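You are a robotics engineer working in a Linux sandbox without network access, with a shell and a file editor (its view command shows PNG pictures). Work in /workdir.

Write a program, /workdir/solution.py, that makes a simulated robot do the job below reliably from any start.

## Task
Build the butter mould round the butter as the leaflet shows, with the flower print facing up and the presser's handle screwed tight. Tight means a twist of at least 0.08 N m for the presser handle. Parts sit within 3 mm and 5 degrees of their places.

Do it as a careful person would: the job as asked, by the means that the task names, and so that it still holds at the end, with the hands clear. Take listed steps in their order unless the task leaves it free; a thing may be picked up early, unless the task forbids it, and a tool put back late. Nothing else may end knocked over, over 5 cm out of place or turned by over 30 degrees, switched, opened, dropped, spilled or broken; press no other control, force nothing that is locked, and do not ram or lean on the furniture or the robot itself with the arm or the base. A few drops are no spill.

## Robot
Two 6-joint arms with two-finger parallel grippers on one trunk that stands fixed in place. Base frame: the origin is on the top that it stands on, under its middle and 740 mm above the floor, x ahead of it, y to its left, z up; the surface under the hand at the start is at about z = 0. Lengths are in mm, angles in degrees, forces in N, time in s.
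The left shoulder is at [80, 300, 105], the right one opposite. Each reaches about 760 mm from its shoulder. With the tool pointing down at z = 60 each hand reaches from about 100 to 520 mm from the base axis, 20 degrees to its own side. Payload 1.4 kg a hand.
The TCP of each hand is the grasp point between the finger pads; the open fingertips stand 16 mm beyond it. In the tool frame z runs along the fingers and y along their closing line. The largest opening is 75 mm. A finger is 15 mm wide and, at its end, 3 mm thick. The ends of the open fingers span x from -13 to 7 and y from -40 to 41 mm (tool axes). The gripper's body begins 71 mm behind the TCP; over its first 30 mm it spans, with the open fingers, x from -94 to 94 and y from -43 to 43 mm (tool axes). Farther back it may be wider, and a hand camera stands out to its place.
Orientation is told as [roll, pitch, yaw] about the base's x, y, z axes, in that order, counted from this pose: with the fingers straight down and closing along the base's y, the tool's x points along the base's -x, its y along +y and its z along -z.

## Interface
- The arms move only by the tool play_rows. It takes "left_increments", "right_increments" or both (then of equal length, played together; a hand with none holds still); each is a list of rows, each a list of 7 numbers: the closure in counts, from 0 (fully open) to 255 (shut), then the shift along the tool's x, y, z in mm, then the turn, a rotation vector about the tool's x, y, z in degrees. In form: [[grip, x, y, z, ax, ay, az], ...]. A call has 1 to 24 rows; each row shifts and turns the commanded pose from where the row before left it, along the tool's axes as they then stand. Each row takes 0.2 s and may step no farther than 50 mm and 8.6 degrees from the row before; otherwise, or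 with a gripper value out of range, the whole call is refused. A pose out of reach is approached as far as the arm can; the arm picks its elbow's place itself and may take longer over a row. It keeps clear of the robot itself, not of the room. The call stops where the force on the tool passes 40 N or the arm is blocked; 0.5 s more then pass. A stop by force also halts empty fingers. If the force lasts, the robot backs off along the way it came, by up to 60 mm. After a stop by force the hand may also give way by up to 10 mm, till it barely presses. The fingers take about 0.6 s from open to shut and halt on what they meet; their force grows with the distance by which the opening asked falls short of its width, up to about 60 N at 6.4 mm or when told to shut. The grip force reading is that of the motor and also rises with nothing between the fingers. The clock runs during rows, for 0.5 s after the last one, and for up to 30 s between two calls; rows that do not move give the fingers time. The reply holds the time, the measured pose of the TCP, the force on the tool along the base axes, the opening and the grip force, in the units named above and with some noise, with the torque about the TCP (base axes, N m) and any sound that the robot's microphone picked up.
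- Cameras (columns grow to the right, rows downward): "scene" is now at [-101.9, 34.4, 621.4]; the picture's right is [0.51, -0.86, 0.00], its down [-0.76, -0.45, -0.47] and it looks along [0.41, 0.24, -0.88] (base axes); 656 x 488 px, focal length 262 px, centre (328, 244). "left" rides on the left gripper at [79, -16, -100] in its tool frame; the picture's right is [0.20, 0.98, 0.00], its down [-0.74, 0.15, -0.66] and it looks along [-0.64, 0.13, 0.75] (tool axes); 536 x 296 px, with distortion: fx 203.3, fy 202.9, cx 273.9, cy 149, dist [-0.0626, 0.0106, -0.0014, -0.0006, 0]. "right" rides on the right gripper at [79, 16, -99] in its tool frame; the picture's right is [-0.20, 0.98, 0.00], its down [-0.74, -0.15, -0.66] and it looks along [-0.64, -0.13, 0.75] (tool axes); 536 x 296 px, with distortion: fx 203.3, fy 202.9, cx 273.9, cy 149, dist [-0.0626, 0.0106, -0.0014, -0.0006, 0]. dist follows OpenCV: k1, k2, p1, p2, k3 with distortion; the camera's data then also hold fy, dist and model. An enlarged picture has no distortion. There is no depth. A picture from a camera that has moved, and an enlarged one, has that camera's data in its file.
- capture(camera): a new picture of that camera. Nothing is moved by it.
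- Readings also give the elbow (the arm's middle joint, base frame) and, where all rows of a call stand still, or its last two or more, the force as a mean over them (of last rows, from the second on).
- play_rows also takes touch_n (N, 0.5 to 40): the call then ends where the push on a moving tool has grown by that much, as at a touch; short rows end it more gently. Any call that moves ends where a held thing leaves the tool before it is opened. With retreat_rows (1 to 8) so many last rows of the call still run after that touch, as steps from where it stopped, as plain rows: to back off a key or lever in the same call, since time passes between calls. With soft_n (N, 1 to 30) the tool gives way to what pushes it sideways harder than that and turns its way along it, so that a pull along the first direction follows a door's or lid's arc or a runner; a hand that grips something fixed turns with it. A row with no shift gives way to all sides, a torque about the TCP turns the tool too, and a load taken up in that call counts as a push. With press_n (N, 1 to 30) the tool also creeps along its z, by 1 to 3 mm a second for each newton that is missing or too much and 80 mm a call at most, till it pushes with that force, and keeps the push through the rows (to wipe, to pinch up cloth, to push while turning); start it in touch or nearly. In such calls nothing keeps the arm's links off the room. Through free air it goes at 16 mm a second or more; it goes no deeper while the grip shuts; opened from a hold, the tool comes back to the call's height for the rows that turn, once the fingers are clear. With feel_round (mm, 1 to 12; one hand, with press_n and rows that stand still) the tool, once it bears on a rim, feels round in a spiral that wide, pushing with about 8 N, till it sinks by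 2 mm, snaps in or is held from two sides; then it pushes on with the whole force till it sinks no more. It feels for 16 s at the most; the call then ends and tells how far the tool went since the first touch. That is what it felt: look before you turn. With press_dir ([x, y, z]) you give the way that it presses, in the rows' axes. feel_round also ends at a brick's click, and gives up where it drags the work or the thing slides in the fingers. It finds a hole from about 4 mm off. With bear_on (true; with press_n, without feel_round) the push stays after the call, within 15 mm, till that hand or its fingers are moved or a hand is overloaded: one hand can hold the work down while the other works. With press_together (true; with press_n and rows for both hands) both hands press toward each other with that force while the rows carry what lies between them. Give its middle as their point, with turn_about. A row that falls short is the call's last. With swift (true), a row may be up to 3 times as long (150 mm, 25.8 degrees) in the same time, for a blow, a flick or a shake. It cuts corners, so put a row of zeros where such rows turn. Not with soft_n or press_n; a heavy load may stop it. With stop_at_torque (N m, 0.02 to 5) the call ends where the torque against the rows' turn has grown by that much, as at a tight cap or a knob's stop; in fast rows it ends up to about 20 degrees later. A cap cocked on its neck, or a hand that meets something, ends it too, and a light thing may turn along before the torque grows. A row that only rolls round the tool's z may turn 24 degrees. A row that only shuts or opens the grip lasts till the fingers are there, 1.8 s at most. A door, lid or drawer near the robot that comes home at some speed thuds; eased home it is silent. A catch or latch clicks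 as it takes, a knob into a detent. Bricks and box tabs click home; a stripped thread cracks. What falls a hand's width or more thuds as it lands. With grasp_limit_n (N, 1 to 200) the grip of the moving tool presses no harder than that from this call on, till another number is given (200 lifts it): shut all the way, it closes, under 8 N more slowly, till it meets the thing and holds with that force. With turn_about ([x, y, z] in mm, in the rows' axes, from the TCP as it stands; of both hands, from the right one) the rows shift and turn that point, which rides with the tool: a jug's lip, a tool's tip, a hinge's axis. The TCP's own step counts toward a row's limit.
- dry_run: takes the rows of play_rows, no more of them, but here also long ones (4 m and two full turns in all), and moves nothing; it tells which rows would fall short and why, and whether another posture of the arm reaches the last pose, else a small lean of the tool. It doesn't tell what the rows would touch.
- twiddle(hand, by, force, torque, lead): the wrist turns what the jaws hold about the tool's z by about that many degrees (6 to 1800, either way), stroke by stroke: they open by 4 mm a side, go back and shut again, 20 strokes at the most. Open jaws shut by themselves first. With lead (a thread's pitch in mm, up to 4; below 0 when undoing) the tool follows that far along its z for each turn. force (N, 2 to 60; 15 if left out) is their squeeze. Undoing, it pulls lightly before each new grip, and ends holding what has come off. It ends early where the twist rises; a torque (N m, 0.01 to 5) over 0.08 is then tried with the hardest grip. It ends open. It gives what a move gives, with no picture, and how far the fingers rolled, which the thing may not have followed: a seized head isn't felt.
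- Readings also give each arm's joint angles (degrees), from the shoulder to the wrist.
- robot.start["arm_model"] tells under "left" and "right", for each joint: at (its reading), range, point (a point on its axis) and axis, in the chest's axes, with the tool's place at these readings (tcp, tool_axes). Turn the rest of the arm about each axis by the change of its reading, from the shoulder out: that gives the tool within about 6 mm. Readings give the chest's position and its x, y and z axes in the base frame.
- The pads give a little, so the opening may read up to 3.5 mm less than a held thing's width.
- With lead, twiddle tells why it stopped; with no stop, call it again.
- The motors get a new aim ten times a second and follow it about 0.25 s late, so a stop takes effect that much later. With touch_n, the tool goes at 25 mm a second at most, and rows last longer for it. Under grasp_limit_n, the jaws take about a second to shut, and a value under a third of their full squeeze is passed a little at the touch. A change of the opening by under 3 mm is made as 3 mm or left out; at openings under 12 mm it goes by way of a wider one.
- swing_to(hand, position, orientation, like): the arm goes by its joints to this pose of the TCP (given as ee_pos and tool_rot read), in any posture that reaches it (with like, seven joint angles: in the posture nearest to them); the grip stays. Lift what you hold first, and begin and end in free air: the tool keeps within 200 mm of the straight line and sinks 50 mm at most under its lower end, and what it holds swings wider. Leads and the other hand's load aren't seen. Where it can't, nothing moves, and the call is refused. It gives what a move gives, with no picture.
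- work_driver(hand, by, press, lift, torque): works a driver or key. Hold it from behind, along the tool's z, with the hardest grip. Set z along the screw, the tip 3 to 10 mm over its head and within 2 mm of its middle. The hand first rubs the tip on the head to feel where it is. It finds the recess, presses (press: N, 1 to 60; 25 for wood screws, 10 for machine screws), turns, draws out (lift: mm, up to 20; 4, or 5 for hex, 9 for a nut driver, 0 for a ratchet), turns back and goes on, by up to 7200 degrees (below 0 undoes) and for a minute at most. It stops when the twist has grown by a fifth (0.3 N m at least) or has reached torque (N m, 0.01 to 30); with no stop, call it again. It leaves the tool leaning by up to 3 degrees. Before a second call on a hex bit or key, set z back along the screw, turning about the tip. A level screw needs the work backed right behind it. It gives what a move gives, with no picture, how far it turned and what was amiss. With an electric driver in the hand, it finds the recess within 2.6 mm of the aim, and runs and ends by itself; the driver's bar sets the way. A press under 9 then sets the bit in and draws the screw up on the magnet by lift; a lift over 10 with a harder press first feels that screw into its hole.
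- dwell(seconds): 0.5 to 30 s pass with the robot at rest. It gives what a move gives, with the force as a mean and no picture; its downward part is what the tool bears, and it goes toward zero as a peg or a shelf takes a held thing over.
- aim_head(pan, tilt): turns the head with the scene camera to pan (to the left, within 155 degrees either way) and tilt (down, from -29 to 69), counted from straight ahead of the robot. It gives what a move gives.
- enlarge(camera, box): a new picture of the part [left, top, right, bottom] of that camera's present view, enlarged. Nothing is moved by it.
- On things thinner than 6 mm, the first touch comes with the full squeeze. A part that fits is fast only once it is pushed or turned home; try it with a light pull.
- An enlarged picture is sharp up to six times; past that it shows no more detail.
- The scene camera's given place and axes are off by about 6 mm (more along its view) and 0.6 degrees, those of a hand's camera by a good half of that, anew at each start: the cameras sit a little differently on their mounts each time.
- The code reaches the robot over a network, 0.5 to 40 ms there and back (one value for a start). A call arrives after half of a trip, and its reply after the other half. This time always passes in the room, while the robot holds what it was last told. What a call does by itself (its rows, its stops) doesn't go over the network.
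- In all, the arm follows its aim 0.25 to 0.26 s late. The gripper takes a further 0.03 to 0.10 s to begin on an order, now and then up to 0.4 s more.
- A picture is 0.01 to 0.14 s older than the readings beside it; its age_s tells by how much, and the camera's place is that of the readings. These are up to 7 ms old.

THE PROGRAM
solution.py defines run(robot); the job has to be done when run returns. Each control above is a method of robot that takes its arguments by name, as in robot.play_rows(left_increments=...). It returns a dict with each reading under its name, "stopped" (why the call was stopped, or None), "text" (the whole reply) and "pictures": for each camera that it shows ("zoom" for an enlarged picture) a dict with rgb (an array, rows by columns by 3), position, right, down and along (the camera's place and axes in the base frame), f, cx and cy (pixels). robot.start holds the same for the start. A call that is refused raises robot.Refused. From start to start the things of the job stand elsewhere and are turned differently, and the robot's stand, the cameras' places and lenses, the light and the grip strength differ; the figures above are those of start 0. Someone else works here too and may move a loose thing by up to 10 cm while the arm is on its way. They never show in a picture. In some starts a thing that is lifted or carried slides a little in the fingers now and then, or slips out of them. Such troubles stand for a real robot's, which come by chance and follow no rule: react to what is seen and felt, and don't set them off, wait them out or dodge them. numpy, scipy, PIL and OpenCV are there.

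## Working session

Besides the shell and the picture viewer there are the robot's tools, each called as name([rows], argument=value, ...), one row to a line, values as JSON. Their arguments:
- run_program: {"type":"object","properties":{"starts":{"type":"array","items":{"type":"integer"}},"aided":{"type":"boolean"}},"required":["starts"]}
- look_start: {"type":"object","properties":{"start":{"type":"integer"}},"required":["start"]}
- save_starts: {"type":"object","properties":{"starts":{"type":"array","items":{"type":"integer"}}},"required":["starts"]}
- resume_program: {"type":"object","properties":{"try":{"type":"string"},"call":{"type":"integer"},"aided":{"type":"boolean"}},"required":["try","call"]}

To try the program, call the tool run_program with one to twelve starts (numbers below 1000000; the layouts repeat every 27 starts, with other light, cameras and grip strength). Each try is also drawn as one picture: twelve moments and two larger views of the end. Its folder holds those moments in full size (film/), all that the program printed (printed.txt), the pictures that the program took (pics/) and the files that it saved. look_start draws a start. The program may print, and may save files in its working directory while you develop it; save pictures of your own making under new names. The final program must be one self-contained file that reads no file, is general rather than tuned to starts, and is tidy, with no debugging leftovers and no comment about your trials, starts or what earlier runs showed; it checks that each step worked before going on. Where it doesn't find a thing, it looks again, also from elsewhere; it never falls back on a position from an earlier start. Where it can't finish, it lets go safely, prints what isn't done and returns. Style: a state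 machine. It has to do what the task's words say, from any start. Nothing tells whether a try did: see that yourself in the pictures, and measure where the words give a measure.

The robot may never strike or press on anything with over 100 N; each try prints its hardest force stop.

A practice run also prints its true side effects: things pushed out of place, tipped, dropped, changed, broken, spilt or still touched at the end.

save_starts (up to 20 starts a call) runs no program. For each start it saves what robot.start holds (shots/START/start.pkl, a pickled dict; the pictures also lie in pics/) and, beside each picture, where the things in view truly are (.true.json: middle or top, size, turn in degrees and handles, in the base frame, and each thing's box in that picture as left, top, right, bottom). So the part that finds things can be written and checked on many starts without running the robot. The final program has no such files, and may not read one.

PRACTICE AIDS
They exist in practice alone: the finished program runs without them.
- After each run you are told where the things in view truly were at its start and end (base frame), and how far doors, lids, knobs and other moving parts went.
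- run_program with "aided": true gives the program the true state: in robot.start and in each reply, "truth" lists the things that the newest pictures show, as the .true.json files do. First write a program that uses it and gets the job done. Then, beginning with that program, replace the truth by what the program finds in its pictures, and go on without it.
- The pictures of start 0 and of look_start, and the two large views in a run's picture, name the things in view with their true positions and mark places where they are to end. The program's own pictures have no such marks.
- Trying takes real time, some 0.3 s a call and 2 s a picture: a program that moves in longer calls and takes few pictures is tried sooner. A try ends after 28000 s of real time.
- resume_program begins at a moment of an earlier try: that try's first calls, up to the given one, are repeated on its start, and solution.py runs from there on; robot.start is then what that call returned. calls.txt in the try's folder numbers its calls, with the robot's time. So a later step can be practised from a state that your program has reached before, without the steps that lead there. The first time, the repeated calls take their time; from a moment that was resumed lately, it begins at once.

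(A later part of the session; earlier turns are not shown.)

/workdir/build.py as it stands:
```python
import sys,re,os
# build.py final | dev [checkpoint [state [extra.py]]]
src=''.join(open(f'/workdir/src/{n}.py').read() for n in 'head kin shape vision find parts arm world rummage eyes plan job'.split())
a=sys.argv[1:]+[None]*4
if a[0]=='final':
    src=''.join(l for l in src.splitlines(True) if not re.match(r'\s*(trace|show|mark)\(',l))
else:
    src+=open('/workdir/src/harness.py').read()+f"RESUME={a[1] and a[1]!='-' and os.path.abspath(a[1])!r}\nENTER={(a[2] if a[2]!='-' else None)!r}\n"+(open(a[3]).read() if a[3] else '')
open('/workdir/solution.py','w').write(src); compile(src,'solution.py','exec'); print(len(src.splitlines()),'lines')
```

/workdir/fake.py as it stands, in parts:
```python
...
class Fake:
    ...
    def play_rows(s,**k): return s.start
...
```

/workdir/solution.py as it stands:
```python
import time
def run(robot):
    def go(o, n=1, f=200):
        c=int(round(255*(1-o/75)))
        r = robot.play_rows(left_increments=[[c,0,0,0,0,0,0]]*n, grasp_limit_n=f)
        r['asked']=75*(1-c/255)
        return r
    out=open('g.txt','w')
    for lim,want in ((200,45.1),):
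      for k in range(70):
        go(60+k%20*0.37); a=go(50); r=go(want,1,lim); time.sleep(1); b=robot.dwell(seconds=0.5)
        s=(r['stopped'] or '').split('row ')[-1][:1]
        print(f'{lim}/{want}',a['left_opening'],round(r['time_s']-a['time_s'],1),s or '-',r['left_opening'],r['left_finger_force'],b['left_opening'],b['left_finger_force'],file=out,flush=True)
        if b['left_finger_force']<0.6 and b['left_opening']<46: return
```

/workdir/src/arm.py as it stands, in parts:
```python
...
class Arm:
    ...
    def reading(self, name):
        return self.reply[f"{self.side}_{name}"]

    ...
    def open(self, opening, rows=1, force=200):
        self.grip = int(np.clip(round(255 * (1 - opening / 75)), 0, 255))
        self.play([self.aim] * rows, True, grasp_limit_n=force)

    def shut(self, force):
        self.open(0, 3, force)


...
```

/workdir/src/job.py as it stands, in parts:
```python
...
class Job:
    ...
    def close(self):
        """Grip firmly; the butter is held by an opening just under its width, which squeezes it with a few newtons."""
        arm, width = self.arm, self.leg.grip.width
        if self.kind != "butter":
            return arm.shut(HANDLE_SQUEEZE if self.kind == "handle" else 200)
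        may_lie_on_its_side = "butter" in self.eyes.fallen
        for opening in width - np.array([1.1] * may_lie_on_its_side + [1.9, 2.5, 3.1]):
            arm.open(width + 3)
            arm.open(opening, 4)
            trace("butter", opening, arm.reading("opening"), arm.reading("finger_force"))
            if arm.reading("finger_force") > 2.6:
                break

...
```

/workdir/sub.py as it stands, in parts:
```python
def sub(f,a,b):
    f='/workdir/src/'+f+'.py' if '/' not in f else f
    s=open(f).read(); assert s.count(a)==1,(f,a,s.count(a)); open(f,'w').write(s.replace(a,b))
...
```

resume_program(try="066_start313", call=235)

```text
start 313: the program ran to its end; ended at 288 s after 28 calls; force stops 0; side effects: bm butter broken; picture: runs/071_start313/film.png
truly, at the start (base frame, mm): butter mould base middle [295.0, 129.0, 18.0], turned 154.0 degrees; flower print plate middle [199.0, -36.0, 6.0], turned -69.0 degrees; chilled butter block middle [405.0, -117.0, 28.0], turned 66.0 degrees; grooved side board middle [468.0, 354.0, 46.0], turned -104.0 degrees; end board middle [368.0, 330.0, 42.0], turned -14.0 degrees; clamping yoke middle [173.0, 460.0, 21.0], turned 141.0 degrees; grooved side board middle [424.0, 365.0, 46.0], turned -104.0 degrees; end board middle [390.0, 421.0, 42.0], turned -14.0 degrees; clamping yoke middle [418.0, 595.0, 21.0], turned -99.0 degrees; presser plate middle [225.0, -253.0, 15.0], turned 173.0 degrees; presser handle middle [341.0, -241.0, 17.0], turned -11.0 degrees; milk setting bowl middle [507.0, -406.0, 42.0], turned -103.0 degrees; butter saucer middle [412.0, -108.0, 6.0], turned -129.0 degrees; board rack middle [424.0, 365.0, 11.0], turned -104.0 degrees; leaflet middle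 [657.0, -20.0, 133.0], turned -102.0 degrees
truly, at the end (base frame, mm): butter mould base middle [295.0, 129.0, 18.0], turned 154.0 degrees; flower print plate middle [295.0, 128.0, 34.0], turned -26.0 degrees; chilled butter block middle [296.0, 127.0, 64.0], turned 154.0 degrees; grooved side board middle [468.0, 354.0, 46.0], turned -104.0 degrees; end board middle [368.0, 330.0, 42.0], turned -14.0 degrees; clamping yoke middle [173.0, 460.0, 21.0], turned 141.0 degrees; grooved side board middle [424.0, 365.0, 46.0], turned -104.0 degrees; presser plate middle [225.0, -253.0, 15.0], turned 173.0 degrees; presser handle middle [341.0, -241.0, 17.0], turned -11.0 degrees; butter saucer middle [407.0, -100.0, 6.0], turned -126.0 degrees; board rack middle [424.0, 365.0, 11.0], turned -104.0 degrees; leaflet middle [657.0, -20.0, 133.0], turned -102.0 degrees
```

```bash
cd /workdir && cut -d' ' -f2- runs/071_start313/g.txt | awk '{printf "%s  | ", $0} NR%4==0{print ""}'
```

```text
50.2 1.1 1 44.8 7.1 44.8 6.2  | 49.8 0.7 - 45.6 4.2 45.6 3.8  | 49.6 0.9 - 45.6 4.3 45.4 4.2  | 50.4 1.0 1 44.8 7.2 44.8 6.7  | 
49.8 1.0 - 45.6 3.5 45.6 3.9  | 49.6 1.0 - 45.6 4.6 45.4 4.3  | 50.4 1.1 1 45.2 0.0 45.2 0.0  | 
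```

```bash
cd /workdir && cat > tmp/g6.py <<'E'
import numpy as np
def run(robot):
    def go(o, n=1, f=200):
        c=int(round(255*(1-o/75)))
        r = robot.play_rows(left_increments=[[c,0,0,0,0,0,0]]*n, grasp_limit_n=f)
        r['asked']=75*(1-c/255)
        return r
    out=open('g.txt','w'); rng=np.random.default_rng(0)
    for want,n in ((44.9,90),(44.3,25),(43.7,15),(43.1,10),(42.5,10)):
      for k in range(n):
        go(60+k%20*0.37); a=go(49.5+3*rng.random()); s0=a['left_opening']
        r=go(s0-round(s0-want-0.78)-0.78,4)
        s=(r['stopped'] or '').split('row ')[-1][:1]
        print(s0,'%.1f %.2f'%(r['asked'],(s0-r['asked'])%1),s or '-',r['left_opening'],r['left_finger_force'],file=out,flush=True)
        if r['left_finger_force']<0.6: return
E
cp tmp/g6.py solution.py
```

```text
(no output)
```

resume_program(try="066_start313", call=235)

```text
start 313: the program ran to its end; ended at 759 s after 450 calls; force stops 0; side effects: bm butter is still touched; picture: runs/072_start313/film.png
truly, at the start (base frame, mm): butter mould base middle [295.0, 129.0, 18.0], turned 154.0 degrees; flower print plate middle [199.0, -36.0, 6.0], turned -69.0 degrees; chilled butter block middle [405.0, -117.0, 28.0], turned 66.0 degrees; grooved side board middle [468.0, 354.0, 46.0], turned -104.0 degrees; end board middle [368.0, 330.0, 42.0], turned -14.0 degrees; clamping yoke middle [173.0, 460.0, 21.0], turned 141.0 degrees; grooved side board middle [424.0, 365.0, 46.0], turned -104.0 degrees; end board middle [390.0, 421.0, 42.0], turned -14.0 degrees; clamping yoke middle [418.0, 595.0, 21.0], turned -99.0 degrees; presser plate middle [225.0, -253.0, 15.0], turned 173.0 degrees; presser handle middle [341.0, -241.0, 17.0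], turned -11.0 degrees; milk setting bowl middle [507.0, -406.0, 42.0], turned -103.0 degrees; butter saucer middle [412.0, -108.0, 6.0], turned -129.0 degrees; board rack middle [424.0, 365.0, 11.0], turned -104.0 degrees; leaflet middle [657.0, -20.0, 133.0], turned -102.0 degrees
truly, at the end (base frame, mm): butter mould base middle [295.0, 129.0, 18.0], turned 154.0 degrees; flower print plate middle [295.0, 128.0, 34.0], turned -27.0 degrees; chilled butter block middle [297.0, 125.0, 64.0], turned 155.0 degrees; grooved side board middle [468.0, 354.0, 46.0], turned -104.0 degrees; end board middle [368.0, 330.0, 42.0], turned -14.0 degrees; clamping yoke middle [173.0, 460.0, 21.0], turned 141.0 degrees; grooved side board middle [424.0, 365.0, 46.0], turned -104.0 degrees; presser plate middle [225.0, -253.0, 15.0], turned 173.0 degrees; presser handle middle [341.0, -241.0, 17.0], turned -11.0 degrees; butter saucer middle [407.0, -100.0, 6.0], turned -126.0 degrees; board rack middle [424.0, 365.0, 11.0], turned -104.0 degrees; leaflet middle [657.0, -20.0, 133.0], turned -102.0 degrees
```

```bash
cd /workdir && cat runs/072_start313/g.txt | awk '{printf "%s | ", $0} NR%5==0{print ""}'
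```

```text
51.2 44.4 0.79 - 45.2 5.2 | 50.2 44.4 0.79 - 45.2 5.2 | 49.2 44.4 0.79 - 45.2 5.2 | 49.2 44.4 0.79 - 45.2 5.9 | 52.2 44.4 0.79 - 45.2 5.1 | 
52.2 44.4 0.79 - 45.2 5.2 | 51.2 44.4 0.79 - 45.2 5.2 | 51.2 44.4 0.79 - 45.2 5.0 | 51.2 44.4 0.79 - 45.2 5.0 | 52.2 44.4 0.79 - 45.2 5.7 | 
52.2 44.4 0.79 - 45.4 5.4 | 49.4 44.7 0.69 - 45.4 4.9 | 52.4 44.7 0.69 - 45.4 5.4 | 49.4 44.7 0.69 - 45.4 5.7 | 51.4 44.7 0.69 - 45.4 5.2 | 
50.4 44.7 0.69 - 45.4 5.7 | 52.4 44.7 0.69 - 45.6 5.2 | 51.4 44.7 0.69 - 45.6 6.1 | 50.4 44.7 0.69 - 45.4 4.9 | 50.4 44.7 0.69 - 45.6 5.0 | 
49.6 44.7 0.89 - 45.4 5.0 | 50.4 44.7 0.69 - 45.6 4.7 | 51.6 44.7 0.89 - 45.4 5.3 | 51.4 44.7 0.69 - 45.4 4.7 | 51.4 44.7 0.69 - 45.4 5.6 | 
50.4 44.7 0.69 - 45.4 5.5 | 52.4 44.7 0.69 - 45.4 5.0 | 52.4 44.7 0.69 - 45.4 5.4 | 51.4 44.7 0.69 - 45.6 5.8 | 51.4 44.7 0.69 - 45.4 4.8 | 
51.4 44.7 0.69 - 45.4 5.4 | 50.4 44.7 0.69 - 45.4 5.3 | 50.4 44.7 0.69 - 45.4 5.3 | 51.4 44.7 0.69 - 45.4 5.1 | 51.4 44.7 0.69 - 45.4 5.1 | 
50.4 44.7 0.69 - 45.4 5.3 | 50.4 44.7 0.69 - 45.4 5.9 | 52.4 44.7 0.69 - 45.4 5.5 | 52.4 44.7 0.69 - 45.4 5.3 | 50.4 44.7 0.69 - 45.4 6.0 | 
51.4 44.7 0.69 - 45.4 5.8 | 50.4 44.7 0.69 - 45.4 5.2 | 51.4 44.7 0.69 - 45.4 4.9 | 50.4 44.7 0.69 - 45.4 5.5 | 50.4 44.7 0.69 - 45.4 5.2 | 
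52.4 44.7 0.69 - 45.4 5.4 | 50.4 44.7 0.69 - 45.4 5.1 | 51.4 44.7 0.69 - 45.4 5.3 | 49.4 44.7 0.69 - 45.4 4.8 | 52.4 44.7 0.69 - 45.4 4.4 | 
51.4 44.7 0.69 - 45.4 4.9 | 50.4 44.7 0.69 - 45.4 5.2 | 52.4 44.7 0.69 - 45.4 5.0 | 49.4 44.7 0.69 - 45.4 4.9 | 50.4 44.7 0.69 - 45.4 5.4 | 
50.4 44.7 0.69 - 45.4 4.5 | 50.4 44.7 0.69 - 45.4 5.8 | 51.4 44.7 0.69 - 45.4 5.1 | 50.4 44.7 0.69 - 45.4 5.7 | 49.4 44.7 0.69 - 45.4 5.2 | 
50.4 44.7 0.69 - 45.4 5.3 | 50.4 44.7 0.69 - 45.4 4.9 | 49.4 44.7 0.69 - 45.4 5.7 | 51.4 44.7 0.69 - 45.4 5.2 | 50.4 44.7 0.69 - 45.4 4.8 | 
51.4 44.7 0.69 - 45.4 5.0 | 50.4 44.7 0.69 - 45.4 4.8 | 52.4 44.7 0.69 - 45.6 4.9 | 50.4 44.7 0.69 - 45.6 4.7 | 49.6 44.7 0.89 - 45.6 5.7 | 
51.6 44.7 0.89 - 45.6 5.2 | 52.4 44.7 0.69 - 45.6 5.0 | 50.4 44.7 0.69 - 45.4 5.4 | 52.4 44.7 0.69 - 45.4 4.6 | 50.4 44.7 0.69 - 45.4 4.5 | 
50.4 44.7 0.69 - 45.4 5.4 | 51.4 44.7 0.69 - 45.4 5.2 | 52.4 44.7 0.69 - 45.4 5.0 | 52.4 44.7 0.69 - 45.6 5.3 | 50.4 44.7 0.69 - 45.6 5.6 | 
51.6 44.7 0.89 - 45.6 4.9 | 50.4 44.7 0.69 - 45.6 5.1 | 51.6 44.7 0.89 - 45.6 4.8 | 51.6 44.7 0.89 - 45.6 5.6 | 50.4 44.7 0.69 - 45.6 5.7 | 
51.6 44.7 0.89 - 45.6 5.2 | 51.6 44.7 0.89 - 45.6 5.1 | 52.4 44.7 0.69 - 45.6 5.1 | 49.6 44.7 0.89 - 45.6 5.0 | 51.6 44.7 0.89 - 45.6 5.1 | 
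52.4 44.7 0.69 - 45.6 5.1 | 52.4 44.7 0.69 - 45.6 5.2 | 49.6 43.8 0.78 - 44.8 7.2 | 52.0 44.1 0.88 - 45.2 6.6 | 52.0 44.1 0.88 - 45.2 5.6 | 
52.2 44.4 0.79 - 45.4 5.5 | 50.4 44.7 0.69 - 45.4 5.7 | 52.4 44.7 0.69 - 45.4 5.4 | 52.4 44.7 0.69 - 45.6 5.1 | 52.4 44.7 0.69 - 45.6 5.4 | 
50.4 44.7 0.69 - 45.6 4.8 | 50.4 44.7 0.69 - 45.6 5.3 | 51.6 43.8 0.78 - 44.8 6.9 | 52.0 44.1 0.88 - 45.2 6.1 | 50.2 44.4 0.79 - 45.2 5.6 | 
51.2 44.4 0.79 - 45.4 5.4 | 50.4 44.7 0.69 - 45.4 5.1 | 52.4 44.7 0.69 - 45.4 5.2 | 49.4 44.7 0.69 - 45.6 5.0 | 51.6 43.8 0.78 - 44.8 7.6 | 
52.0 44.1 0.88 - 44.8 5.1 | 49.8 44.1 0.68 - 45.2 7.1 | 51.2 44.4 0.79 - 45.6 5.9 | 49.6 43.8 0.78 - 45.0 8.2 | 52.0 44.1 0.88 - 45.2 6.7 | 
51.2 43.5 0.67 - 44.8 8.5 | 52.8 44.1 0.68 - 45.2 7.1 | 50.2 43.5 0.67 - 44.8 8.9 | 51.8 44.1 0.68 - 45.2 6.9 | 50.0 43.2 0.76 - 44.8 8.1 | 
50.8 44.1 0.68 - 45.2 6.7 | 51.2 43.5 0.67 - 44.8 8.8 | 52.8 44.1 0.68 - 45.2 7.3 | 51.2 43.5 0.67 - 44.8 8.8 | 50.8 44.1 0.68 - 45.2 7.2 | 
50.0 43.2 0.76 - 44.8 8.6 | 51.8 44.1 0.68 - 45.2 6.3 | 50.0 43.2 0.76 - 44.8 9.0 | 49.8 44.1 0.68 - 45.2 7.1 | 50.0 43.2 0.76 - 44.8 8.4 | 
50.8 42.9 0.86 - 44.6 9.4 | 51.6 42.9 0.66 - 44.4 10.2 | 52.4 42.6 0.75 - 44.4 10.2 | 51.6 42.9 0.66 - 44.4 10.2 | 50.4 42.6 0.75 - 44.4 10.4 | 
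50.4 42.6 0.75 - 44.4 10.8 | 52.4 42.6 0.75 - 44.4 10.5 | 51.6 42.9 0.66 - 44.4 10.9 | 52.4 42.6 0.75 - 44.4 10.0 | 50.4 42.6 0.75 - 44.4 10.5 | 
51.6 42.9 0.66 - 44.4 10.2 | 51.6 42.9 0.66 - 44.4 10.4 | 52.4 42.6 0.75 - 44.4 10.9 | 50.4 42.6 0.75 - 44.4 10.0 | 50.4 42.6 0.75 - 44.4 10.1 | 
52.4 42.6 0.75 - 44.4 10.6 | 49.6 42.9 0.66 - 44.2 11.7 | 52.2 42.4 0.85 - 44.4 10.5 | 50.4 42.6 0.75 - 44.4 10.6 | 52.4 42.6 0.75 - 44.4 10.8 | 
```

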